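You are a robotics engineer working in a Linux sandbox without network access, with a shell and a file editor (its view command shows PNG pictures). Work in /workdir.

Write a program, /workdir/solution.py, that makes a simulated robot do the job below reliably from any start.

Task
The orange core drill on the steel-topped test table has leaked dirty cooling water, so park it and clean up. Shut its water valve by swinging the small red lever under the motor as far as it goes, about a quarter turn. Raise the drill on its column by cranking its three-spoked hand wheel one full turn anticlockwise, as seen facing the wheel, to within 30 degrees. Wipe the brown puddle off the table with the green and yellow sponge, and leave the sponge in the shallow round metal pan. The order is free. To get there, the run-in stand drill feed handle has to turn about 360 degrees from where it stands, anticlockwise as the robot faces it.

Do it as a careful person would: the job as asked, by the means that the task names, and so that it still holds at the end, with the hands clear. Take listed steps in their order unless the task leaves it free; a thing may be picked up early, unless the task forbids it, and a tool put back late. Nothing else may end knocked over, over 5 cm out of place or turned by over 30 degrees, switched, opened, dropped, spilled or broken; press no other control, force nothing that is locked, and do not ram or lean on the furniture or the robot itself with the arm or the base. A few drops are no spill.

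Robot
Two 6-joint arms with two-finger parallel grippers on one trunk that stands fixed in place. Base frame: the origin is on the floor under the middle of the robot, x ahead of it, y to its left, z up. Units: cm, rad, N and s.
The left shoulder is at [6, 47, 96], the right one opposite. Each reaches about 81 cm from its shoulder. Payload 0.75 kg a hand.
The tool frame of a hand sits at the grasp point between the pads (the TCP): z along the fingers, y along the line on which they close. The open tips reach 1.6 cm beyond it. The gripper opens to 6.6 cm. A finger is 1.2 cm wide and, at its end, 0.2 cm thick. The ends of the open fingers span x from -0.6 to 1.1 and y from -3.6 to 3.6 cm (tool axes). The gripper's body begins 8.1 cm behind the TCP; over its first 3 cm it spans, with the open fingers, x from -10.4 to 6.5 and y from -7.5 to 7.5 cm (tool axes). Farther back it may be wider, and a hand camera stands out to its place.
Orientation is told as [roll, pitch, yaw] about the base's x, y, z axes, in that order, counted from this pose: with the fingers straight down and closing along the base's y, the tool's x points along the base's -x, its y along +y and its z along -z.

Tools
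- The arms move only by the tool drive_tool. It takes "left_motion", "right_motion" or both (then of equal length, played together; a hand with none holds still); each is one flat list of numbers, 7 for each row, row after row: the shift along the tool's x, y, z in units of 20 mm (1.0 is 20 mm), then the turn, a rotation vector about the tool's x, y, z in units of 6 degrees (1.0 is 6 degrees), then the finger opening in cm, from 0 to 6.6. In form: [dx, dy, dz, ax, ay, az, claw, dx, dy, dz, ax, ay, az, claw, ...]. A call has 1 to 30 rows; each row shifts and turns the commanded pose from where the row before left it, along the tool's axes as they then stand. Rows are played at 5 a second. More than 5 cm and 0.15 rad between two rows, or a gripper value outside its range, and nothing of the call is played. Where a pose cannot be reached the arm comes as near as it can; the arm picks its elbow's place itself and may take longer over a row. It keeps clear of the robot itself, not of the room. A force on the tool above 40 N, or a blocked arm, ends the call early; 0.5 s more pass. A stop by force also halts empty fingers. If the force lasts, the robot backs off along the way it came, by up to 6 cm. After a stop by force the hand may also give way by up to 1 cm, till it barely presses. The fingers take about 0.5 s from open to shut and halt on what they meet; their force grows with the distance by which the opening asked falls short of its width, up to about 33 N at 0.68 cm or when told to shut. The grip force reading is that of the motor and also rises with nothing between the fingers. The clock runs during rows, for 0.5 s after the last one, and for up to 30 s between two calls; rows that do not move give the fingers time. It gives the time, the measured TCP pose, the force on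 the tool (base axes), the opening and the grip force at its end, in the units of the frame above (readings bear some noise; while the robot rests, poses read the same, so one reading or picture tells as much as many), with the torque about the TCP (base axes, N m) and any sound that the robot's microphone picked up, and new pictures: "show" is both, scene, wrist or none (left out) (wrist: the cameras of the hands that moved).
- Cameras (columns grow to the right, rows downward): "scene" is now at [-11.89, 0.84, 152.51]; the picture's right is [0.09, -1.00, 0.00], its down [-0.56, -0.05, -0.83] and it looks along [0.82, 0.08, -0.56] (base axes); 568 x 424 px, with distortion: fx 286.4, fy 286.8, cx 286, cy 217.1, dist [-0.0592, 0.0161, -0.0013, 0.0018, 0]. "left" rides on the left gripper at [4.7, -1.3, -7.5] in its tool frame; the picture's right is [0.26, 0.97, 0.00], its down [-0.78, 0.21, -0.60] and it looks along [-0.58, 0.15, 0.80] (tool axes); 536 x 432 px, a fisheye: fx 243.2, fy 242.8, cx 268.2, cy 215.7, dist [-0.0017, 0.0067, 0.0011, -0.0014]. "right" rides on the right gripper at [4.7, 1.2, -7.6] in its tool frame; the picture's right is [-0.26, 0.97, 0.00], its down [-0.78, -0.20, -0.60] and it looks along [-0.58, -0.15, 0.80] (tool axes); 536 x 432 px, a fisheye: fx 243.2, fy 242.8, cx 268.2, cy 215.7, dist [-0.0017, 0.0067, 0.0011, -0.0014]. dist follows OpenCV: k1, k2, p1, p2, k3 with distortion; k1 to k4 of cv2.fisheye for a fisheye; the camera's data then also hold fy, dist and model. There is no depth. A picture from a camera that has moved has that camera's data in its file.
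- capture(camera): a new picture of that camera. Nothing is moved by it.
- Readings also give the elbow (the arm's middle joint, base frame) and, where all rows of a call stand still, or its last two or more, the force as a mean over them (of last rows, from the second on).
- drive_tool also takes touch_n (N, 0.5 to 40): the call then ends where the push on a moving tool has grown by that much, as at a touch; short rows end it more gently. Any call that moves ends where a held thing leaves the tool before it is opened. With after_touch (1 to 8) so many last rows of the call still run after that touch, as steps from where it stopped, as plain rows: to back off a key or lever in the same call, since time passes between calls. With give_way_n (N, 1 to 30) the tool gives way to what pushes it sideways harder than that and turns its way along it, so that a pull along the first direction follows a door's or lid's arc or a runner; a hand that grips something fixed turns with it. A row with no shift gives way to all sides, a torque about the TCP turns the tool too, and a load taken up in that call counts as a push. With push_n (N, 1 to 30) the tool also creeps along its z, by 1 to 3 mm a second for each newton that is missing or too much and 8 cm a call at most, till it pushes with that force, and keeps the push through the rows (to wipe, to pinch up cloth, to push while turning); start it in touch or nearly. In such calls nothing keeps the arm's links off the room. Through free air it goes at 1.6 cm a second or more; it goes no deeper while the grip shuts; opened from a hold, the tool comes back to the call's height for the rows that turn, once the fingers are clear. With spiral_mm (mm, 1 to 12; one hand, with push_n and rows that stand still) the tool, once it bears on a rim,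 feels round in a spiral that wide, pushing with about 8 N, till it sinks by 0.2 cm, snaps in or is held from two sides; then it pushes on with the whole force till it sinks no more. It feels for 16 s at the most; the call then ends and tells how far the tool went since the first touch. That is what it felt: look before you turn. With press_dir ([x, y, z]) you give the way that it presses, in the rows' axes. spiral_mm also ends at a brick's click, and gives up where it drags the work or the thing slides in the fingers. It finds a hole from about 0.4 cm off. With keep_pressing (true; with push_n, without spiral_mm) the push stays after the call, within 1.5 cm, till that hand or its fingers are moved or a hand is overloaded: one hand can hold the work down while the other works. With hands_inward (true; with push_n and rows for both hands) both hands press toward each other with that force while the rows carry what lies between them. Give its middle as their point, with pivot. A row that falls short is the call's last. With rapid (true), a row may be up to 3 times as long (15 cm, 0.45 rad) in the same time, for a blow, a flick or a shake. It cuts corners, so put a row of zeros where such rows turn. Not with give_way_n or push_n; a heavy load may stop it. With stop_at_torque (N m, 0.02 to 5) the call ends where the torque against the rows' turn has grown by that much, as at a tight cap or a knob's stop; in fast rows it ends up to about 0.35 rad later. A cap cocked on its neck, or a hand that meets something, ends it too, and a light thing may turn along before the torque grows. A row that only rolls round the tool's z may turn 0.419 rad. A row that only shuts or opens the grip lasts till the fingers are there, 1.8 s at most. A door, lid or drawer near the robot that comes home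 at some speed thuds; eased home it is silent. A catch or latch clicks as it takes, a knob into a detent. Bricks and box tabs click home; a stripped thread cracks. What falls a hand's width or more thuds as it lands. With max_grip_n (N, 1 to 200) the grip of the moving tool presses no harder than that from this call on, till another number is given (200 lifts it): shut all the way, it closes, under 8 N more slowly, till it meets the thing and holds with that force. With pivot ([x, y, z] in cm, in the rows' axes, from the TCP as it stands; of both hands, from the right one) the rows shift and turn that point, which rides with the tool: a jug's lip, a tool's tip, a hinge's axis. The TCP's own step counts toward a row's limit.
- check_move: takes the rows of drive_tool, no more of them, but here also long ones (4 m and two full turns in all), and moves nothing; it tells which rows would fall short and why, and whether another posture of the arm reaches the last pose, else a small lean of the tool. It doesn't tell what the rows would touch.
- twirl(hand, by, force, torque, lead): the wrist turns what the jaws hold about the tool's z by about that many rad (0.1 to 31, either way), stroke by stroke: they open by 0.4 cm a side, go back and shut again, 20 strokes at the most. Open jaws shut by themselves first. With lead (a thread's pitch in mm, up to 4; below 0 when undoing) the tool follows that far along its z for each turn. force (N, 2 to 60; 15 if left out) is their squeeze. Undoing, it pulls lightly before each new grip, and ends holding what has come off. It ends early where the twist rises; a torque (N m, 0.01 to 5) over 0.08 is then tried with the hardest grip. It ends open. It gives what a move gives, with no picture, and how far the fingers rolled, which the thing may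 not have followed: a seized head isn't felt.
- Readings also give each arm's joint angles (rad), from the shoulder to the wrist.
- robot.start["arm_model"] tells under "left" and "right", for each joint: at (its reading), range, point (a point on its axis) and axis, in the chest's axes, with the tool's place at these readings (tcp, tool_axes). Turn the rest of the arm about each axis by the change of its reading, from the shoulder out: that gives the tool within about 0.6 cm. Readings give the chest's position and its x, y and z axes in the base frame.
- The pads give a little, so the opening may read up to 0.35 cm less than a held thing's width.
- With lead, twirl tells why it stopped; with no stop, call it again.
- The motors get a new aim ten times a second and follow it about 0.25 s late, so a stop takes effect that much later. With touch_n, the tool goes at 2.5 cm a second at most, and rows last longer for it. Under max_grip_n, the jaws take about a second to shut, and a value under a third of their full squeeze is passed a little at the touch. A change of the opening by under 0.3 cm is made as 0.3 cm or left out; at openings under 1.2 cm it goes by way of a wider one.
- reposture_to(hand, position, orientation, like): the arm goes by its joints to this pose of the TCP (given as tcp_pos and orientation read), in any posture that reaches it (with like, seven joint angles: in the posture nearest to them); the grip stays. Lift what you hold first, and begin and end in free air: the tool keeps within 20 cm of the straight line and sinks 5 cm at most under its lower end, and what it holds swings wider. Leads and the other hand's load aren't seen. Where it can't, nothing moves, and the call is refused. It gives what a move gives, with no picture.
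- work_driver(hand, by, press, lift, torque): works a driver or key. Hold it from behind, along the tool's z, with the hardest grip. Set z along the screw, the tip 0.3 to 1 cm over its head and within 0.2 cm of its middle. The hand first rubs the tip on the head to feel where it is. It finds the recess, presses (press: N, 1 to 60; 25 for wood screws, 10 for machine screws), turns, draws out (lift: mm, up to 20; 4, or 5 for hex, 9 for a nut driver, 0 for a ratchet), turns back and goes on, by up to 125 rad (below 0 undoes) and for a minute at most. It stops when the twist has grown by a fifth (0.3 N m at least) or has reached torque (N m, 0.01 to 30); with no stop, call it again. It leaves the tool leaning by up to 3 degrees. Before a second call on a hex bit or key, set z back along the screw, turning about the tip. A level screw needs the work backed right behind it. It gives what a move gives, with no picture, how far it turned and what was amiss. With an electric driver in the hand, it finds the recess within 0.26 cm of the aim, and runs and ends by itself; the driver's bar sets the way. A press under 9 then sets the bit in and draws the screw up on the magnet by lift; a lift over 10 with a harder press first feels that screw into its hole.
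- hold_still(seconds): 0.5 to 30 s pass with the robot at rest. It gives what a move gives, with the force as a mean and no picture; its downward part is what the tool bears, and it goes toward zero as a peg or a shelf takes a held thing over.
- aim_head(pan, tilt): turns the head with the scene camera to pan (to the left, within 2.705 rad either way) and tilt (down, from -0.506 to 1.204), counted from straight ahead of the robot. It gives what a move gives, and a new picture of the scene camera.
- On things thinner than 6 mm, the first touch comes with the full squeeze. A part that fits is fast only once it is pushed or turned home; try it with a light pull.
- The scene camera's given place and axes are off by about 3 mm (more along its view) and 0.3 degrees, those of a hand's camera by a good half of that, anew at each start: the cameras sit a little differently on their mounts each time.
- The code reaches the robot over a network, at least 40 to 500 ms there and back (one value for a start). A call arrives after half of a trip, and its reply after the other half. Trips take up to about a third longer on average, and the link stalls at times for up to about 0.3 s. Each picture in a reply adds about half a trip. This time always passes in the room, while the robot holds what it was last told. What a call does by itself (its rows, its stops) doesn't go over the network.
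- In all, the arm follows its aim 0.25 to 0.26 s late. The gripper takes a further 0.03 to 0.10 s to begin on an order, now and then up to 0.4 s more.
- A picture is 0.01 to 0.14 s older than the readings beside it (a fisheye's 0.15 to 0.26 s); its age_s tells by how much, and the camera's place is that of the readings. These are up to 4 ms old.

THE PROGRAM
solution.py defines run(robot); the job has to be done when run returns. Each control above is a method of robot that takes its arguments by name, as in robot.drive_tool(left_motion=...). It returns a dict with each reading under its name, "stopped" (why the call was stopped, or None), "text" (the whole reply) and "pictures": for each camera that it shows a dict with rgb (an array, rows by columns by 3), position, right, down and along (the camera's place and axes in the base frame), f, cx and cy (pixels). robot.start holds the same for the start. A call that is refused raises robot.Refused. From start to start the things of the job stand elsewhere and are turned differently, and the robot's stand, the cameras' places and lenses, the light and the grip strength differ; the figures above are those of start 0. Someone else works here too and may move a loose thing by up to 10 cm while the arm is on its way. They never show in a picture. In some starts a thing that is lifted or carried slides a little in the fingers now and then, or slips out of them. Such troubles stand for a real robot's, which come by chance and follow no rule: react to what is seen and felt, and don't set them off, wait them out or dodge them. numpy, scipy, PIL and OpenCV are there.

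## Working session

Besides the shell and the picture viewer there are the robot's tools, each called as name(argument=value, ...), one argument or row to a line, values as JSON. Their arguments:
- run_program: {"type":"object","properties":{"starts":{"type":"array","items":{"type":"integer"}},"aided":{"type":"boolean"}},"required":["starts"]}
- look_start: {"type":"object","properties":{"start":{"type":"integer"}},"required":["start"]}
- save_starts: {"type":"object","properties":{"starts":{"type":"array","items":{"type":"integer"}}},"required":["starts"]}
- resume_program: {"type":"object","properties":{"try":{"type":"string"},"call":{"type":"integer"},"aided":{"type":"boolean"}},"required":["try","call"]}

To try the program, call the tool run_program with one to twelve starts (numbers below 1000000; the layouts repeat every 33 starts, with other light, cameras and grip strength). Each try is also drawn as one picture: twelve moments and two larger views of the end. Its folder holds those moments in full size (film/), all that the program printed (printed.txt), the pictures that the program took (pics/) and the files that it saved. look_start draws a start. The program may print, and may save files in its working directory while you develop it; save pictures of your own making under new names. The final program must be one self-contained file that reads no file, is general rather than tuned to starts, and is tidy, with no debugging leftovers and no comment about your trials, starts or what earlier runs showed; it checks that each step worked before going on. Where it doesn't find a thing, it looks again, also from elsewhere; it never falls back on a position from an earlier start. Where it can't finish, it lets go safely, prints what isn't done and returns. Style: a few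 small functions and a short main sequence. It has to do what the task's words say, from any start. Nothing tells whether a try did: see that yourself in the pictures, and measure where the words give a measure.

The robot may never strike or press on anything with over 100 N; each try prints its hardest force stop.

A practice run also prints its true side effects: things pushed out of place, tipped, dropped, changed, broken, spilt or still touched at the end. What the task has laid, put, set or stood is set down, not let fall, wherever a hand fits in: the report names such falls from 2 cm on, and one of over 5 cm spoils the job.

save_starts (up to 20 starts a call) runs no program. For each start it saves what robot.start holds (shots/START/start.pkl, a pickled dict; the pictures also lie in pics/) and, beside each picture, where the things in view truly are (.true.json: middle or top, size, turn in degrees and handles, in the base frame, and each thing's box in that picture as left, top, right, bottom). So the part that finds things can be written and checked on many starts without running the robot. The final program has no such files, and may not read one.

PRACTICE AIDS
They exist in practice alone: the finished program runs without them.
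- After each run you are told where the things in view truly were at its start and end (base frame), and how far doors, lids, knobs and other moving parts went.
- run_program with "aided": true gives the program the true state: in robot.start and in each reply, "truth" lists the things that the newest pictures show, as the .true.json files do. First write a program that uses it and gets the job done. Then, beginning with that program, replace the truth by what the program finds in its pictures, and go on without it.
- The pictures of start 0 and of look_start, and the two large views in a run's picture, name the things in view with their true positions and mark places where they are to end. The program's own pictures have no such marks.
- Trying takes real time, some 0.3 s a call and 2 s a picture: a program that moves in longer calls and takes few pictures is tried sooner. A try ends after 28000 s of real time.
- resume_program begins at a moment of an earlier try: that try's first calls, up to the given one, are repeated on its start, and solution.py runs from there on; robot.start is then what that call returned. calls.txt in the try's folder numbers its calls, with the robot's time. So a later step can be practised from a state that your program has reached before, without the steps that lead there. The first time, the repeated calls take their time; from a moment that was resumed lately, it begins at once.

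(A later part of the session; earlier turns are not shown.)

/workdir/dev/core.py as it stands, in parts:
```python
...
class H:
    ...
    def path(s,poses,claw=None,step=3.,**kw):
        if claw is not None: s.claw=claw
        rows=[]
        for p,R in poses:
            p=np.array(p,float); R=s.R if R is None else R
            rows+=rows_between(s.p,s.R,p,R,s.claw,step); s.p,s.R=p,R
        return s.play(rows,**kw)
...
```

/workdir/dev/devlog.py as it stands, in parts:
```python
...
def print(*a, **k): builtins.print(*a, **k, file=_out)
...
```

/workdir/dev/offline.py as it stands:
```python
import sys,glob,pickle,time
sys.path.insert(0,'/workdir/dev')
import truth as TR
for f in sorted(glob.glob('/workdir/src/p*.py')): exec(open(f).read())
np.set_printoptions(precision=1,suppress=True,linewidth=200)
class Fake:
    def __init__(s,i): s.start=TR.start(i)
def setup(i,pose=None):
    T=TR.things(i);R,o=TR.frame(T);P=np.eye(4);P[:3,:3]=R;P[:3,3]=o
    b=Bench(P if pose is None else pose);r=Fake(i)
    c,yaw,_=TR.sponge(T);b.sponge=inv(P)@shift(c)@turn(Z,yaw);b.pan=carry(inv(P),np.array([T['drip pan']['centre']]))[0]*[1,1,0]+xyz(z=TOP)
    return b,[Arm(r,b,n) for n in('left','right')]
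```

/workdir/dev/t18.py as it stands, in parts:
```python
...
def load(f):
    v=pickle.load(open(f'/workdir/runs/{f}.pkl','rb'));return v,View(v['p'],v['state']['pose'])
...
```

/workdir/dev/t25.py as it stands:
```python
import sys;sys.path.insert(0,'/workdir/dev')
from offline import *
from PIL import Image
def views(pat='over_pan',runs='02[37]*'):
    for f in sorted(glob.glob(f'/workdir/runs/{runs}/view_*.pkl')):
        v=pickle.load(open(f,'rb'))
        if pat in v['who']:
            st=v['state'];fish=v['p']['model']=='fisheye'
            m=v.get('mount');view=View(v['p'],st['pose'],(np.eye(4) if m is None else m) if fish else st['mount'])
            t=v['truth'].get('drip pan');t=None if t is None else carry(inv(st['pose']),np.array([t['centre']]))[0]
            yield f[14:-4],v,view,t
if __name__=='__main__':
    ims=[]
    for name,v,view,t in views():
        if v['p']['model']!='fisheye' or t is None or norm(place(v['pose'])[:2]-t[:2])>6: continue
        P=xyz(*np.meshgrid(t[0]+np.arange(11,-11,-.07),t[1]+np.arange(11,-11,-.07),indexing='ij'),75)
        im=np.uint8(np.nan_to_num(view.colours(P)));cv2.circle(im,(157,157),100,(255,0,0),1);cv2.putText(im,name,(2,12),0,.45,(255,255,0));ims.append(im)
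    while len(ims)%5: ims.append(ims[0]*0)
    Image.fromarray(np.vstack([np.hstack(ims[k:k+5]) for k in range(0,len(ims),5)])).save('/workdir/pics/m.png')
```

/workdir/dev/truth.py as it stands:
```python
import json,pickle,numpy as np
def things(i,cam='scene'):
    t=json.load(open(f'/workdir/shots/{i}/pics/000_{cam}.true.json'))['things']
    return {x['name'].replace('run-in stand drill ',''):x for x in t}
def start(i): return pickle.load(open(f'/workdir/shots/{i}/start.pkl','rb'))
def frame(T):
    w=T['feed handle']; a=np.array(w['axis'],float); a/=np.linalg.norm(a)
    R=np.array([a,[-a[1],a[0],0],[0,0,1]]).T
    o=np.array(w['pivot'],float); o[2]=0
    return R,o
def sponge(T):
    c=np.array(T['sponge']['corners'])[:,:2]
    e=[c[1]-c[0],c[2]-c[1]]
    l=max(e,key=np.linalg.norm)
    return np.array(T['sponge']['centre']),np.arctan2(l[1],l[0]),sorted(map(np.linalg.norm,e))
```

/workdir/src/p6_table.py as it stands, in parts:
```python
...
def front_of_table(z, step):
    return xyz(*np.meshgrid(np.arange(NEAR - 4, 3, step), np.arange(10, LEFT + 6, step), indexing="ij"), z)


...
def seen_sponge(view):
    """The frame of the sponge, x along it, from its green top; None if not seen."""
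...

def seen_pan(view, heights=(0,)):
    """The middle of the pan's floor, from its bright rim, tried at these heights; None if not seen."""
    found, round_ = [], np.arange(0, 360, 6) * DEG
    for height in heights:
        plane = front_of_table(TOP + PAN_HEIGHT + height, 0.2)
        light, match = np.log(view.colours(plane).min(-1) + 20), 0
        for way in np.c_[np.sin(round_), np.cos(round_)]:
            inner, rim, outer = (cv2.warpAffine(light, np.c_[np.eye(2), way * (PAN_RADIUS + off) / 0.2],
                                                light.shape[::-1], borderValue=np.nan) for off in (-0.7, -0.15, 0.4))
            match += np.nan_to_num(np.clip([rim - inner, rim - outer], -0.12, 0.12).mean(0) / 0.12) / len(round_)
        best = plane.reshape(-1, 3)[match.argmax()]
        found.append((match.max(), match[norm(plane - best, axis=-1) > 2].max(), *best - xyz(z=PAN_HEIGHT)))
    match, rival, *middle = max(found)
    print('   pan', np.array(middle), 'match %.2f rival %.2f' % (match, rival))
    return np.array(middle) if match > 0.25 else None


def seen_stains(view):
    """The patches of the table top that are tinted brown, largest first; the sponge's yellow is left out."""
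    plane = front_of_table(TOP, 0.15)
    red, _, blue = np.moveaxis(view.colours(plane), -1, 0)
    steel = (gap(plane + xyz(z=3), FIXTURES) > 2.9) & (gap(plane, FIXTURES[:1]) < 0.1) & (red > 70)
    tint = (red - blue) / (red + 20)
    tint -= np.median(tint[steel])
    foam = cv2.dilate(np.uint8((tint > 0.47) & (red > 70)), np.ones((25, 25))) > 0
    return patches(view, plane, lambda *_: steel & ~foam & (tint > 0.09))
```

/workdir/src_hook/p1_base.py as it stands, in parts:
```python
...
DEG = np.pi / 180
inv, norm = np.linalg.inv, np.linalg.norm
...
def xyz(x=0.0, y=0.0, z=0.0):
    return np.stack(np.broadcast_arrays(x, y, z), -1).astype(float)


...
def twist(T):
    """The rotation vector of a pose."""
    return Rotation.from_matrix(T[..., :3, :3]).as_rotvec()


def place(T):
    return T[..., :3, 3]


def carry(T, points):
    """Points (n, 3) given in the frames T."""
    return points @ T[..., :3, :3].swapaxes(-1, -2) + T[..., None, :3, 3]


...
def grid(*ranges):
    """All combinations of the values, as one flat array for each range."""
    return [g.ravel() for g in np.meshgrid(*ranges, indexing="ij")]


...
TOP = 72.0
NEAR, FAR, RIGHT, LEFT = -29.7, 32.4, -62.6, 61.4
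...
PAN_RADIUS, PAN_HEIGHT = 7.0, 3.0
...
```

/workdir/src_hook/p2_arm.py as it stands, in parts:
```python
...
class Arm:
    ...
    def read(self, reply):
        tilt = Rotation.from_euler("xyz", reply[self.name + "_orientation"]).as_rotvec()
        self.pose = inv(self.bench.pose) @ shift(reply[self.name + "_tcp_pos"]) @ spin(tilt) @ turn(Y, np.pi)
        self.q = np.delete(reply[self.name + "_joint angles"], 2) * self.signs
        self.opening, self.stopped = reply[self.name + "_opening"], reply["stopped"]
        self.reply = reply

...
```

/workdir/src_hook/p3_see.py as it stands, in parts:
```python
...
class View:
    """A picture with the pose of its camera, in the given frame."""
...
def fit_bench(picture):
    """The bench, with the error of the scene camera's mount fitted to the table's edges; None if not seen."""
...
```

```bash
cd /workdir; cat > dev/t27.py <<'E'
import sys;sys.path.insert(0,'/workdir/dev')
from t25 import *
def pan2(view,heights=(0,),offs=(-0.7,-0.15,0.4),mode=0):
    found, round_ = [], np.arange(0, 360, 6) * DEG
    for height in heights:
        plane = front_of_table(TOP + PAN_HEIGHT + height, 0.2)
        colours=view.colours(plane)
        light, match = np.where(colours.min(-1)>0.6*colours.max(-1)+15,np.log(colours.min(-1) + 20),np.nan), 0
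        for way in np.c_[np.sin(round_), np.cos(round_)]:
            inner, rim, outer = (cv2.warpAffine(light, np.c_[np.eye(2), way * (PAN_RADIUS + off) / 0.2],
                                                light.shape[::-1], borderValue=np.nan) for off in offs)
            if mode==0: match += np.nan_to_num(np.clip([rim - inner, rim - outer], -0.12, 0.12).mean(0) / 0.12) / len(round_)
            else: match += np.nan_to_num(np.clip(np.minimum(rim - inner, rim - outer+.06), -0.06, 0.12) / 0.12) / len(round_)
        best = plane.reshape(-1, 3)[match.argmax()]
        found.append((match.max(), match[norm(plane - best, axis=-1) > 2].max(), *best - xyz(z=PAN_HEIGHT)))
    match, rival, *middle = max(found)
    return match,rival,np.array(middle)
if __name__=='__main__':
  for name,v,view,t in views():
    if t is None: t=v['state']['pan']-[.7,.7,0]
    fish=v['p']['model']=='fisheye'
    print('%-22s %s d %2.0f'%(name,'w' if fish else 's',norm(place(v['pose'])[:2]-t[:2]) if fish else 0),end=' ')
    for mode in(0,1):
        m,r,c=pan2(view,np.arange(-1,1.1,.5) if fish else (0,),mode=mode);print('| %.2f %.2f'%(m,r),'%18s'%(c-[*t[:2],72]),end=' ')
    print()
E
python3 dev/t27.py
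```

```text
023_start2/view_012    w d  1 | 0.33 0.17   [-0.1 -0.1  0. ] | 0.28 0.18   [-0.3  0.1  0. ] 
027_start13/view_008   w d  1 | 0.18 0.13 [ 17.4 -16.2   0.5] | 0.17 0.13 [ 20.2 -20.4  -1. ] 
027_start20/view_013   w d  1 | 0.17 0.17 [ 21.2 -18.    1. ] | 0.13 0.11 [ 24.  -21.8   0. ] 
027_start20/view_014   w d 17 | 0.10 0.09 [ 24.4 -25.6  -0.5] | 0.12 0.10 [ 24.4 -25.6  -0.5] 
027_start20/view_015   s d  0 | 0.59 0.23      [0.6 0.8 0. ] | 0.47 0.20      [0.8 0.6 0. ] 
027_start20/view_016   w d  1 | 0.17 0.13 [ 17.  -23.8   1. ] | 0.13 0.12 [ 25.4 -23.4  -0.5] 
027_start20/view_024   w d  1 | 0.21 0.14 [ 18.8 -25.6   0.5] | 0.17 0.11 [ 18.8 -25.6   0.5] 
027_start20/view_025   w d 17 | 0.12 0.10 [  3.  -41.6   0. ] | 0.12 0.10 [  3.2 -41.2   0. ] 
027_start20/view_026   w d 17 | 0.12 0.09 [  3.  -41.6   0. ] | 0.12 0.10 [  3.2 -41.2   0. ] 
027_start20/view_039   w d  1 | 0.14 0.13 [ 26.  -23.6   0. ] | 0.13 0.11 [ 26.  -23.6   0. ] 
027_start20/view_040   w d 18 | 0.09 0.09 [ 25.6 -25.8  -1. ] | 0.10 0.09 [ 14.6 -19.8   0.5] 
027_start20/view_056   w d  1 | 0.27 0.13   [-0.4  0.2  0. ] | 0.26 0.10   [-0.4  0.2  0. ] 
027_start28/view_013   w d 18 | 0.12 0.10 [ 26.2 -24.3   0. ] | 0.11 0.11 [ 25.4 -22.7   0.5] 
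027_start28/view_014   s d  0 | 0.17 0.14      [0.6 1.1 0. ] | 0.16 0.16      [3.8 4.7 0. ] 
027_start28/view_031   w d 24 | 0.11 0.08 [ 17.6 -18.9  -0.5] | 0.11 0.09 [ 16.  -32.5  -0.5] 
027_start28/view_032   w d 24 | 0.11 0.08 [ 18.  -19.3  -1. ] | 0.11 0.09 [ 16.  -32.9  -1. ] 
027_start28/view_033   s d  0 | 0.16 0.14      [0.2 0.3 0. ] | 0.15 0.14 [ 24.4 -27.3   0. ] 
027_start28/view_043   w d  2 | 0.15 0.10   [-0.6 -0.1 -0.5] | 0.14 0.11   [-0.6 -0.1 -0.5] 
027_start5/view_019    w d  2 | 0.16 0.13 [ 17.7 -18.3   0.5] | 0.15 0.12   [-0.1 -2.3  0. ] 
027_start5/view_020    w d  3 | 0.18 0.16 [ 14.9 -37.5   1. ] | 0.18 0.13 [  6.5 -29.3  -1. ] 
027_start6/view_009    w d  0 | 0.26 0.10   [ 0.3 -0.3 -0.5] | 0.26 0.10   [ 0.5 -0.7 -0.5] 
027_start9/view_017    w d  0 | 0.16 0.10      [ 1. -0. -1.] | 0.16 0.09      [ 1. -0. -1.] 
027_start9/view_018    w d  5 | 0.12 0.11 [ -3.4 -25.8   0.5] | 0.13 0.07 [ -3.4 -25.8   0.5] 
027_start9/view_019    w d 10 | 0.13 0.12 [ 11.4 -36.8   0.5] | 0.13 0.12 [ 11.4 -36.8   0.5] 
027_start9/view_027    w d  1 | 0.10 0.09 [ 16.6 -14.    1. ] | 0.10 0.09 [ -6.4 -43.4   0. ] 
```

```bash
cd /workdir; cat > dev/t28.py <<'E'
import sys;sys.path.insert(0,'/workdir/dev')
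from t25 import *
def pan3(view,c0,heights,offs=(-0.7,-0.15,0.4)):
    round_=np.arange(0,360,4)*DEG;ways=xyz(np.cos(round_),np.sin(round_))
    C=c0+xyz(*grid(np.arange(-3,3.1,.2),np.arange(-3,3.1,.2),heights))
    col=view.colours(C[:,None,None]+ways[:,None]*(7+np.array(offs))[:,None]+xyz(z=3))
    light=np.where(col.min(-1)>0.6*col.max(-1)+15,np.log(col.min(-1)+20),np.nan)
    inner,rim,outer=np.moveaxis(light,-1,0)
    m=np.nan_to_num(np.clip([rim-inner,rim-outer],-.12,.12)/.12).mean((0,2))
    b=C[m.argmax()];return m.max(),m[norm((C-b)[:,:2],axis=1)>1.2].max(),b
ims=[]
for name,v,view,t in views():
    if v['p']['model']!='fisheye' or t is None or norm(place(v['pose'])[:2]-t[:2])>4: continue
    m,r,c=pan3(view,np.r_[t[:2],72],np.arange(-1,1.1,.25));print(name,'%.2f %.2f'%(m,r),c-[*t[:2],72])
    P=xyz(*np.meshgrid(c[0]+np.arange(11,-11,-.07),c[1]+np.arange(11,-11,-.07),indexing='ij'),c[2]+3)
    im=np.uint8(np.nan_to_num(view.colours(P)));cv2.circle(im,(157,157),104,(255,0,0),1);cv2.putText(im,name,(2,12),0,.45,(255,255,0));ims.append(im)
while len(ims)%5: ims.append(ims[0]*0)
Image.fromarray(np.vstack([np.hstack(ims[k:k+5]) for k in range(0,len(ims),5)])).save('/workdir/pics/m.png')
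E
python3 dev/t28.py
```

```text
023_start2/view_012 0.39 0.26 [-0.4  0.   0.2]
027_start13/view_008 0.22 0.18 [0.  0.6 0.8]
027_start20/view_013 0.23 0.18 [0.6 0.2 0.2]
027_start20/view_016 0.19 0.15 [0.6 0.2 0.5]
027_start20/view_024 0.15 0.14 [0.8 0.2 0.2]
027_start20/view_039 0.19 0.15 [0.8 0.2 0.2]
027_start20/view_056 0.33 0.24 [-0.2  0.2 -0.2]
027_start28/view_043 0.21 0.10 [ 0.  -0.6  0.5]
027_start5/view_019 0.18 0.17 [-0.2 -0.8  0.5]
027_start5/view_020 0.19 0.13 [ 0.2 -1.  -0.5]
027_start6/view_009 0.31 0.21 [ 0.  -0.2 -0.8]
027_start9/view_017 0.23 0.17 [ 0.2  0.  -0.2]
027_start9/view_027 0.17 0.10 [ 0.2  0.2 -0.5]
```

```bash
cd /workdir; python3 - <<'E'
p='src/p6_table.py';s=open(p).read()
a=s.index('def seen_pan(');b=s.index('def seen_stains(')
s=s[:a]+'''def match_pan(view, middles):
    """How well the pan's bright rim shows at the best of these places for the middle of its floor, and that place."""
    round_, radii = np.arange(0, 360, 5)[:, None] * DEG, PAN_RADIUS + np.array([-0.7, -0.15, 0.4])
    colours = view.colours(middles[:, None, None] + xyz(radii * np.cos(round_), radii * np.sin(round_), PAN_HEIGHT))
    grey = np.where(colours.min(-1) > 0.6 * colours.max(-1) + 15, colours.min(-1), np.nan)
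    inner, rim, outer = np.moveaxis(np.log(grey + 20) / 0.12, -1, 0)
    match = np.nan_to_num(np.clip([rim - inner, rim - outer], -1, 1)).mean((0, 2))
    print('   pan', middles[match.argmax()], 'match %.2f rival %.2f' % (match.max(), match[norm((middles - middles[match.argmax()])[:, :2], axis=1) > 2].max()))
    return match.max(), middles[match.argmax()]


def seen_pan(view):
    """The middle of the pan's floor; None if not seen."""
    match, middle = match_pan(view, xyz(*grid(np.arange(NEAR, -6, 0.3), np.arange(25, LEFT, 0.3)), TOP))
    return middle if match > 0.28 else None


'''+s[b:]
open(p,'w').write(s)
E
cat > dev/t29.py <<'E'
import sys;sys.path.insert(0,'/workdir/dev')
from t25 import *
import io,contextlib
for name,v,view,t in views('use_sponge'):
    if v['p']['model']=='fisheye': continue
    print(name,v['state']['pan'],end='');t0=time.time();seen_pan(view)
print(time.time()-t0)
B=pickle.load(open('/workdir/dev/benches.pkl','rb'));O=[]
for i in range(33):
    b,arms=setup(i);v=View(TR.start(i)['pictures']['scene'],*B[i])
    with contextlib.redirect_stdout(io.StringIO()) as o: p=seen_pan(v)
    w=o.getvalue().split();O.append([float(w[-3]),float(w[-1]),*((carry(inv(b.pose)@B[i][0],p[None])[0]-b.pan)[:2] if p is not None else [np.nan]*2)])
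O=np.array(O);np.set_printoptions(precision=2);print(np.sort(O[:,0])[:4],O[:,1].max(),np.nanmean(O,0),np.nanstd(O,0))
E
python3 dev/t29.py
```

```text
023_start2/view_013 [-22.7  52.3  72. ]   pan [-22.8  52.6  72. ] match 0.23 rival 0.16
027_start13/view_009 [-21.   53.2  72. ]   pan [-22.8  52.6  72. ] match 0.21 rival 0.18
027_start20/view_015 [-5.1 54.1 72. ]   pan [-22.8  52.6  72. ] match 0.59 rival 0.23
027_start20/view_027 [-9.4 35.4 72. ]   pan [-22.8  52.9  72. ] match 0.52 rival 0.22
027_start20/view_041 [-1.5 53.8 72. ]   pan [-22.8  52.6  72. ] match 0.57 rival 0.25
027_start20/view_057 [-23.   52.3  72. ]   pan [-22.8  52.6  72. ] match 0.41 rival 0.18
027_start28/view_014 [-24.9  52.6  72. ]   pan [-22.8  53.2  72. ] match 0.15 rival 0.14
027_start28/view_033 [-2.7 32.3 72. ]   pan [-20.4  37.9  72. ] match 0.14 rival 0.13
027_start28/view_044 [-22.4  51.9  72. ]   pan [-6.9 38.5 72. ] match 0.12 rival 0.12
027_start5/view_021 [-23.6  49.9  72. ]   pan [-21.   52.6  72. ] match 0.14 rival 0.12
027_start6/view_010 [-23.   52.4  72. ]   pan [-22.8  52.9  72. ] match 0.35 rival 0.15
027_start9/view_028 [-17.3  53.9  72. ]   pan [-16.2  54.7  72. ] match 0.26 rival 0.17
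0.5246977806091309
[0.23 0.32 0.34 0.35] 0.21 [0.45 0.18 0.56 0.49] [0.09 0.02 0.35 0.38]
```

```bash
cd /workdir; cat > dev/t30.py <<'E'
import sys;sys.path.insert(0,'/workdir/dev')
from offline import *
import io,contextlib
np.set_printoptions(precision=2)
for dx,dy in((0,0),(-.5,-.5)):
  O=[]
  for i in range(0,33):
    if i in(6,28): continue
    b,arms=setup(i);pic=dict(TR.start(i)['pictures']['scene']);pic['cx']+=dx;pic['cy']+=dy
    f=fit_bench(pic);v=View(pic,f.pose,f.mount);D=inv(b.pose)@f.pose
    with contextlib.redirect_stdout(io.StringIO()) as o: p=seen_pan(v);s=seen_sponge(v)
    O.append([*place(D)[:2],twist(D)[2]/DEG,*(carry(D,p[None])[0]-b.pan)[:2],*(place(D@s)-place(b.sponge))[:2],*twist(f.mount)/DEG,*place(f.mount)])
  print(np.mean(O,0),'\n',np.std(O,0))
E
python3 dev/t30.py
```

```text
[-0.13  0.03 -0.01  0.56  0.49  0.39  0.12 -0.03 -0.05  0.06  0.   -0.02 -0.02] 
 [0.32 0.41 0.17 0.36 0.39 0.42 0.42 0.17 0.13 0.17 0.   0.18 0.14]
[-0.1  -0.04 -0.07  0.63  0.44  0.5   0.05  0.07 -0.09  0.11  0.   -0.09 -0.07] 
 [0.33 0.42 0.17 0.37 0.4  0.43 0.42 0.17 0.13 0.17 0.   0.19 0.14]
```

```bash
cd /workdir; ls; ls src dev; wc -l src/*; cat src/p1_base.py src/p2_arm.py
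```

```text
dev
pics
runs
shots
solution.py
src
src_hook
start0
dev:
a1.py
a2.py
a3.py
a4.py
b1.py
benches.pkl
brief.sh
cam.py
core.py
devlog.py
e1.py
e10.py
e11.py
e12.py
e13.py
e14.py
e15.py
e16.py
e2.py
e3.py
e4.py
e5.py
e6.py
e7.py
e8.py
e9.py
kin.py
mk.py
mont.py
offline.py
p7_old.py
rect.py
t1.py
t10.py
t11.py
t12.py
t13.py
t14.py
t15.py
t16.py
t17.py
t18.py
t19.py
t2.py
t20.py
t21.py
t22.py
t23.py
t24.py
t25.py
t26.py
t27.py
t28.py
t29.py
t3.py
t30.py
t4.py
t5.py
t6.py
t7.py
t8.py
t9.py
truth.py
vm.py

src:
p1_base.py
p2_arm.py
p3_see.py
p4_drill.py
p5_valve.py
p6_table.py
p7_sponge.py
p8_clean.py
  165 src/p1_base.py
  203 src/p2_arm.py
  145 src/p3_see.py
  103 src/p4_drill.py
   73 src/p5_valve.py
   68 src/p6_table.py
   87 src/p7_sponge.py
  175 src/p8_clean.py
 1019 total
"""Park the core drill (wheel and valve), wipe up its leak and leave the sponge in the pan.

Units are cm, rad and N. Poses are 4x4 matrices in the bench frame: its origin is on the floor under the
hand wheel's shaft, x runs along that shaft into the bench, y to the left and z up.
"""
import cv2
import numpy as np
from scipy.ndimage import map_coordinates
from scipy.optimize import least_squares
from scipy.sparse.csgraph import dijkstra
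from scipy.spatial.transform import Rotation

X, Y, Z = 0, 1, 2
DEG = np.pi / 180
inv, norm = np.linalg.inv, np.linalg.norm


class Failed(Exception):
    """A step could not be done."""


# ---------------------------------------------------------------- geometry

def turn(axis, angle):
    """Rotations about one axis, one for each angle."""
    T = np.tile(np.eye(4), np.shape(angle) + (1, 1))
    i, j = (axis + 1) % 3, (axis + 2) % 3
    T[..., i, i] = T[..., j, j] = np.cos(angle)
    T[..., j, i], T[..., i, j] = np.sin(angle), -np.sin(angle)
    return T


def xyz(x=0.0, y=0.0, z=0.0):
    return np.stack(np.broadcast_arrays(x, y, z), -1).astype(float)


def shift(by):
    T = np.tile(np.eye(4), np.shape(by)[:-1] + (1, 1))
    T[..., :3, 3] = by
    return T


def spin(vector):
    T = np.eye(4)
    T[:3, :3] = Rotation.from_rotvec(vector).as_matrix()
    return T


def twist(T):
    """The rotation vector of a pose."""
    return Rotation.from_matrix(T[..., :3, :3]).as_rotvec()


def place(T):
    return T[..., :3, 3]


def carry(T, points):
    """Points (n, 3) given in the frames T."""
    return points @ T[..., :3, :3].swapaxes(-1, -2) + T[..., None, :3, 3]


def unit(vectors):
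    return vectors / norm(vectors, axis=-1, keepdims=True)


def frame(origin, z, about_y):
    """Frames with that z axis and a y axis as near the given one as can be."""
    x = unit(np.cross(about_y, z))
    T = shift(origin + 0 * x)
    T[..., :3, :3] = np.stack(np.broadcast_arrays(x, np.cross(unit(z), x), unit(z)), -1)
    return T


def wrap(angle, period):
    return (angle + period / 2) % period - period / 2


def grid(*ranges):
    """All combinations of the values, as one flat array for each range."""
    return [g.ravel() for g in np.meshgrid(*ranges, indexing="ij")]


def between(A, B, step):
    """Poses on the straight way from A to B, about step cm apart."""
    w = twist(inv(A) @ B)
    n = int(max(norm(place(B) - place(A)), 32 * norm(w)) / step) + 1
    return [shift((place(B) - place(A)) * s) @ A @ spin(w * s) for s in np.arange(1, n + 1) / n]


# ---------------------------------------------------------------- the bench and what stands on it

TOP = 72.0
NEAR, FAR, RIGHT, LEFT = -29.7, 32.4, -62.6, 61.4
HUB_Z, RISE = 108.5, 8.8 / (2 * np.pi)
GRIP = shift(xyz(-11.9, 0, 15.5)) @ turn(Y, -12 * DEG)
PIVOT = xyz(-1.6, -8.8, 94.2)
LEVER_OPEN, LEVER_SHUT = 10 * DEG, 90 * DEG
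SPONGE = xyz(9.4, 6.35, 3.2)
PAN_RADIUS, PAN_HEIGHT = 7.0, 3.0

# Solids are boxes (x from, x to, y from, y to, z from, z to) grown by a radius.
FIXTURES = np.array([
    [NEAR, FAR, RIGHT, LEFT, 0, TOP, 0],  # table
    [0, 22, 34, 58.5, TOP, 89.5, 0],  # control box
    [-1.0, 0, 52.1, 52.1, 77.8, 77.8, 1.8],  # power switch
    [-1.0, 0, 40.4, 40.4, 77.8, 77.8, 1.8],  # volts dial
    [3, 16, 24, 32.5, TOP, 93, 0],  # socket and plug
    [24, FAR, 20, 58, TOP, 106, 0],  # back board
    [-2, 25, 10, 31, TOP, 75, 0],  # cord
    [-8, 8, -9.5, 9.5, TOP, 80, 0],  # foot of the stand
    [-3, 3, 1.5, 8.5, TOP, 155, 0],  # column
    [-3, 25, -58, -17, TOP, 82, 0],  # goggles and ear muffs
])
CARRIAGE = np.array([
    [-4.5, 4.5, -6, 13, 99, 119, 0],  # slide and its lock
    [-3, 3, -5, 1, 110, 125, 0],  # switch
    [0, 0, -13.5, -13.5, 103, 126, 7],  # motor
    [0, 0, -13.8, -13.8, 93.3, 97, 3.3],  # neck
    [0, 0, -13.8, -13.8, 86, 91, 1.5],  # spindle
    [-8.5, -4, 0, 0, HUB_Z, HUB_Z, 1.8],  # hub
])
TRUNK = np.array([[-40, 17.5, -60.5, 60.5, 78, 83.3, 0], [-14, 6, 42, 52, 83, 91, 0],
                  [-14, 6, -52, -42, 83, 91, 0], [-30, -8, -12, 12, 83, 160, 0]])


def balls(centres, radius):
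    return np.c_[np.repeat(centres, 2, axis=1), np.broadcast_to(radius, len(centres))]


def gap(points, solids):
    """The distance from each point to the nearest solid."""
    beyond = np.maximum(solids[:, 0:6:2] - points[..., None, :], points[..., None, :] - solids[:, 1:6:2])
    return (norm(np.maximum(beyond, 0), axis=-1) + np.minimum(beyond.max(-1), 0) - solids[:, 6]).min(-1)


class Bench:
    """Where the bench stands, and how far its wheel has been turned."""

    def __init__(self, pose, mount=np.eye(4)):
        self.pose, self.mount = pose, mount
        self.turned = 0.0
        self.pan = self.sponge = self.puddle = None

    def carriage(self, turned=None):
        return shift(xyz(z=RISE * (self.turned if turned is None else turned)))

    def spoke(self, index, turned):
        """The frame of a spoke's grip: z outward along the spoke, y the way that raises the drill."""
        angle = 120 * DEG * index + turned
        return shift(xyz(z=HUB_Z)) @ self.carriage(turned) @ turn(X, -angle) @ GRIP

    def solids(self, turned=None, without=()):
        turned = self.turned if turned is None else turned
        found = [FIXTURES, CARRIAGE + RISE * turned * np.array([0, 0, 0, 0, 1, 1, 0])]
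        along = np.array([-11.5, -9, -6.5, -4.5, -2.5, -0.5, 1.7])
        found += [balls(carry(self.spoke(i, turned), xyz(z=along)), 1.2) for i in range(3) if i not in without]
        if self.pan is not None and "pan" not in without:
            round_ = np.arange(0, 360, 18) * DEG
            found.append(balls(self.pan + xyz(PAN_RADIUS * np.cos(round_), PAN_RADIUS * np.sin(round_), 2.4), 0.7))
        if self.sponge is not None and "sponge" not in without:
            found.append(balls(carry(self.sponge, xyz(*grid([-3, 0, 3], [-1.5, 1.5]))), 1.7))
        return np.vstack(found)


# ---------------------------------------------------------------- arms

ELBOW, FOREARM, HAND = xyz(6, 0, 30), 30.0, 20.0
LOW = np.array([-175, -104, 2, -175, -105, -175]) * DEG
HIGH = np.array([175, 70, 178, 175, 126, 175]) * DEG
STIFFNESS = np.array([190, 160, 260, 70, 120, 50]) * 100.0
LAG_UP, LAG_DOWN = np.array([[0.1, -0.5, 0.25, 0, 0, 0], [-0.15, -1.7, -0.6, 0, 0, 0]]) * DEG
SWEEP = np.array([60, 60, 45, 15, 20, 10])
ROOM = 3.5
WIDE = 6.6
TIP = shift(xyz(0.25, 0, 1.6))
BACK, STAND_OFF, REACH = shift(xyz(z=[-7, -5, HAND]))


def links(q):
    """The frames of the upper arm, the forearm and the tool, seen from the shoulder."""
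    upper = turn(Z, q[..., 0]) @ turn(Y, q[..., 1])
    fore = upper @ shift(ELBOW) @ turn(Y, q[..., 2])
    wrist = fore @ shift(xyz(z=FOREARM)) @ turn(Z, q[..., 3]) @ turn(Y, q[..., 4]) @ turn(Z, q[..., 5])
    return upper, fore, wrist @ shift(xyz(z=HAND))


def slack(q):
    """How far postures keep from the joints' ends, a stretched elbow, a straight wrist and the waist's axis."""
    ends = np.minimum(q - LOW - np.array([0, 0, 30, 0, 0, 0]) * DEG, HIGH - q).min(-1)
    outreach = norm(place(links(q)[2] @ inv(REACH))[..., :2], axis=-1)
    return np.nan_to_num(np.min([ends, np.abs(q[..., 4]) - 8 * DEG, outreach * 1.5 * DEG], 0), nan=-1.0)


def hand_balls(opening, side):
    """Balls (x, y, z, radius) that cover a hand, in its tool frame."""
    z = np.array([1.1, 0, -1.3, -2.8, -4.5, -6.5])
    thick = np.minimum(0.2 + 0.5 * (1.6 - z), 4)
    fingers = [np.c_[xyz(0.25, s * (opening + thick) / 2, z), np.maximum(thick / 2, 0.5)] for s in (-1, 1)]
    rail = [[0, y, -9.8, 2.2] for y in (-5.8, -3, 0, 3, 5.8)]
    rest = [[4.7, -1.3 * side, -8.3, 2.1], [-8, 0, -10.7, 3.0], [-4.5, 0, -12.5, 2.2],
            [0, 0, -13, 3.3], [0, 0, -16.5, 3.3], [0, 0, -20, 3.3]]
    return np.vstack(fingers + [rail, rest])


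class Arm:
    """One arm: its kinematics, its clearance from the bench, and the pose that it was last told."""

    def __init__(self, robot, bench, name):
        self.robot, self.bench, self.name = robot, bench, name
        self.side = 1 if name == "left" else -1
        self.signs = np.array([-self.side, 1, 1, -self.side, 1, -self.side])
        shoulder = np.add(robot.start["chest position"], robot.start["arm_model"][name]["point"][1])
        self.shoulder = inv(bench.pose) @ shift(shoulder)
        self.claw = WIDE
        self.read(robot.start)
        self.aim, self.home = self.pose, self.q
        self.mount = fit_mount(robot.start["pictures"][name], bench.pose @ self.pose, self.side)

    def read(self, reply):
        tilt = Rotation.from_euler("xyz", reply[self.name + "_orientation"]).as_rotvec()
        self.pose = inv(self.bench.pose) @ shift(reply[self.name + "_tcp_pos"]) @ spin(tilt) @ turn(Y, np.pi)
        self.q = np.delete(reply[self.name + "_joint angles"], 2) * self.signs
        self.opening, self.stopped = reply[self.name + "_opening"], reply["stopped"]
        self.reply = reply

    def tool(self, q):
        return self.shoulder @ links(q)[2]

    def joints(self, poses, way=None):
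        """Joint angles for tool poses, the wrist bent that way (1, -1 or as now); NaN where out of reach."""
        way = way or np.copysign(1, self.q[4])
        T = inv(self.shoulder) @ poses
        x, y, z = np.moveaxis(place(T) - HAND * T[..., :3, Z], -1, 0)
        upper, offset = norm(ELBOW), np.arctan2(ELBOW[X], ELBOW[Z])
        cosine = (x * x + y * y + z * z - upper ** 2 - FOREARM ** 2) / (2 * upper * FOREARM)
        bend = np.arccos(np.where(np.abs(cosine) <= 1, cosine, np.nan))
        waist = np.arctan2(y, x)
        lean = np.arctan2(np.hypot(x, y), z) - np.arctan2(FOREARM * np.sin(bend), upper + FOREARM * np.cos(bend))
        W = way * turn(Y, -lean - bend) @ turn(Z, -waist) @ T
        wrist = way * np.arccos(np.clip(way * W[..., 2, 2], -1, 1))
        return np.stack([waist, lean - offset, bend + offset, np.arctan2(W[..., 1, 2], W[..., 0, 2]),
                         wrist, np.arctan2(W[..., 2, 1], -W[..., 2, 0])], -1)

    def straining(self, pose, force):
        """The aim that makes the soft joints push with this force while the tool is held at the pose."""
        q = self.joints(pose)
        levers = (place(self.tool(q + 1e-4 * np.eye(6))) - place(self.tool(q))) / 1e-4
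        return self.tool(q + levers @ force / STIFFNESS)

    def clearance(self, q, solids, opening, beyond=2.0):
        """The room round the arm in each posture; what lies beyond that depth in the tool may touch."""
        upper, fore, tool = (self.shoulder @ T for T in links(q))
        hand = hand_balls(opening, self.side)
        hand = hand[hand[:, Z] < beyond]
        points = np.concatenate([carry(upper, xyz([0, 0, 0, 6], 0, [18, 24, 30, 30])),
                                 carry(fore, xyz(z=[5, 10, 15, 20, 25])), carry(tool, hand[:, :3])], -2)
        radii = np.r_[np.full(9, 3.8), hand[:, 3]]
        own = np.minimum(gap(carry(self.bench.pose, points), TRUNK), norm(points - place(self.shoulder), axis=-1) - 6)
        return (np.minimum(gap(points, solids), own) - radii).min(-1)

    def ease(self, paths, way=None):
        """The postures along each path of poses, and the least slack on it (below 0: cannot be followed)."""
        q = self.joints(paths, way)
        smooth = np.abs(np.diff(q, axis=-2)).max((-1, -2), initial=0) < 60 * DEG
        return q, np.where(smooth, slack(q).min(-1), -1.0)

    def rate(self, paths, solids, opening, beyond=2.0, way=None):
        """How freely each path can be followed: 1 with ease and room to spare, 0 or less not at all."""
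        q, spare = self.ease(paths, way)
        room = np.full(len(paths), -1.0)
        for k in np.flatnonzero(spare > 0):
            room[k] = self.clearance(q[k], solids, opening, beyond).min()
        margins = np.clip([spare / (25 * DEG), room / 2.5], -1, 1)
        return margins.min(0) * (0.8 + 0.2 * margins.max(0))

    def route(self, goal, solids):
        """The postures on the shortest way to the goal, among random ones, that keeps clear of the solids."""
        def room(q):
            return self.clearance(q, solids, self.claw)

        def free(a, b):
            q = np.linspace(a, b, int(np.abs(b - a) @ SWEEP / 2.5) + 2)
            wanted = [spare - 0.3 + 0.15 * norm(place(self.tool(q)) - end, axis=-1) for end, spare in ends]
            return (room(q) >= np.minimum(ROOM, np.minimum(*wanted))).all()

        ends = [(place(self.tool(q)), room(q)) for q in (self.q, goal)]
        random = np.random.default_rng(0)
        vias = self.q + random.uniform(size=(600, 1)) * (goal - self.q)
        vias += random.uniform(0.05, 0.6, (600, 1)) * random.normal(size=(600, 6))
        nodes = np.vstack([self.q, goal, vias[(slack(vias) > 0) & (room(vias) > ROOM)]])
        length = (norm((nodes[:, None] - nodes) * SWEEP, axis=-1) + 10) ** 1.2
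        for _ in range(600):
            before, way = dijkstra(length, indices=1, return_predecessors=True)[1], [0]
            if before[0] < 0:
                break
            while way[-1] != 1:
                way.append(before[way[-1]])
            blocked = [(a, b) for a, b in zip(way, way[1:]) if not free(nodes[a], nodes[b])]
            if not blocked:
                return nodes[way]
            for a, b in blocked:
                length[a, b] = length[b, a] = np.inf
        raise Failed(f"no free way for the {self.name} arm")

    def play(self, poses, claw=None, **options):
        """Drives the tool through the poses, one row each. Tells whether it ran without a stop."""
        self.claw = self.claw if claw is None else claw
        for first in range(0, len(poses), 30):
            rows = []
            for pose in poses[first:first + 30]:
                step = inv(self.aim) @ pose
                rows += [*place(step) / 2, *twist(step) / (6 * DEG), self.claw]
                self.aim = pose
            self.read(self.robot.drive_tool(**{self.name + "_motion": [float(v) for v in rows]}, **options))
            if self.stopped:
                self.aim = self.pose
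                return False
        return True

    def glide(self, *goals, step=1.5, **options):
        """Straight moves from one pose to the next."""
        legs = zip((self.aim,) + goals, goals)
        return self.play([pose for a, b in legs for pose in between(a, b, step)], **options)

    def grip(self, claw):
        self.play([self.aim] * 3, claw)

    def pointing(self, goal):
        """The aim that brings the tool to the goal's place by swinging the hand about the wrist."""
        reach = place(REACH @ inv(self.pose) @ goal)
        return self.aim @ inv(REACH) @ spin(np.cross([0, 0, 1], unit(reach))) @ shift(xyz(z=norm(reach)))

    def move(self, goal, within=0.3, step=1.2):
        """Brings the tool itself to the goal, making up for the joints' sag and friction."""
        target = self.joints(goal)
        for _ in range(6):
            off, miss = place(inv(self.pose) @ goal), target - self.q
            askew = np.abs(miss[3:]).max() > 8 * DEG
            if norm(off) < within and not askew:
                return True
            if abs(off[Z]) < within and norm(off) < 1 and not askew:
                aim = self.pointing(goal)
            else:
                lag = np.nan_to_num(self.joints(self.aim) - self.q)
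                lag = np.where(miss > 0.2 * DEG, np.maximum(lag, LAG_UP), lag)
                aim = self.tool(target + np.where(miss < -0.2 * DEG, np.minimum(lag, LAG_DOWN), lag))
            if not norm(place(aim) - place(goal)) < 5 or not self.glide(aim, step=step):
                break
        return norm(place(goal) - place(self.pose)) < 2 * within

    def travel(self, goal, way=None, without=()):
        """Goes through free air to a pose."""
        target = self.joints(goal, way)
        for _ in range(3):
            vias = self.route(target, self.bench.solids(without=without))
            poses = self.tool(np.vstack([np.linspace(a, b, 300) for a, b in zip(vias, vias[1:])]))
            steps = inv(poses[:-1]) @ poses[1:]
            rows = np.cumsum(np.maximum(norm(place(steps), axis=1) / 3.5, norm(twist(steps), axis=1) / 0.13))
            chosen = np.searchsorted(rows, np.linspace(0, rows[-1], int(rows[-1]) + 2)[1:])
            if self.glide(*poses[chosen + 1], step=4.5) and np.abs(self.q - target).max() < 15 * DEG:
                return
            self.aim = self.pose
        raise Failed(f"the {self.name} arm did not get where it was sent")

    def go_home(self):
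        if np.abs(self.q - self.home).max() > 5 * DEG:
            self.travel(self.tool(self.home), 1)
```

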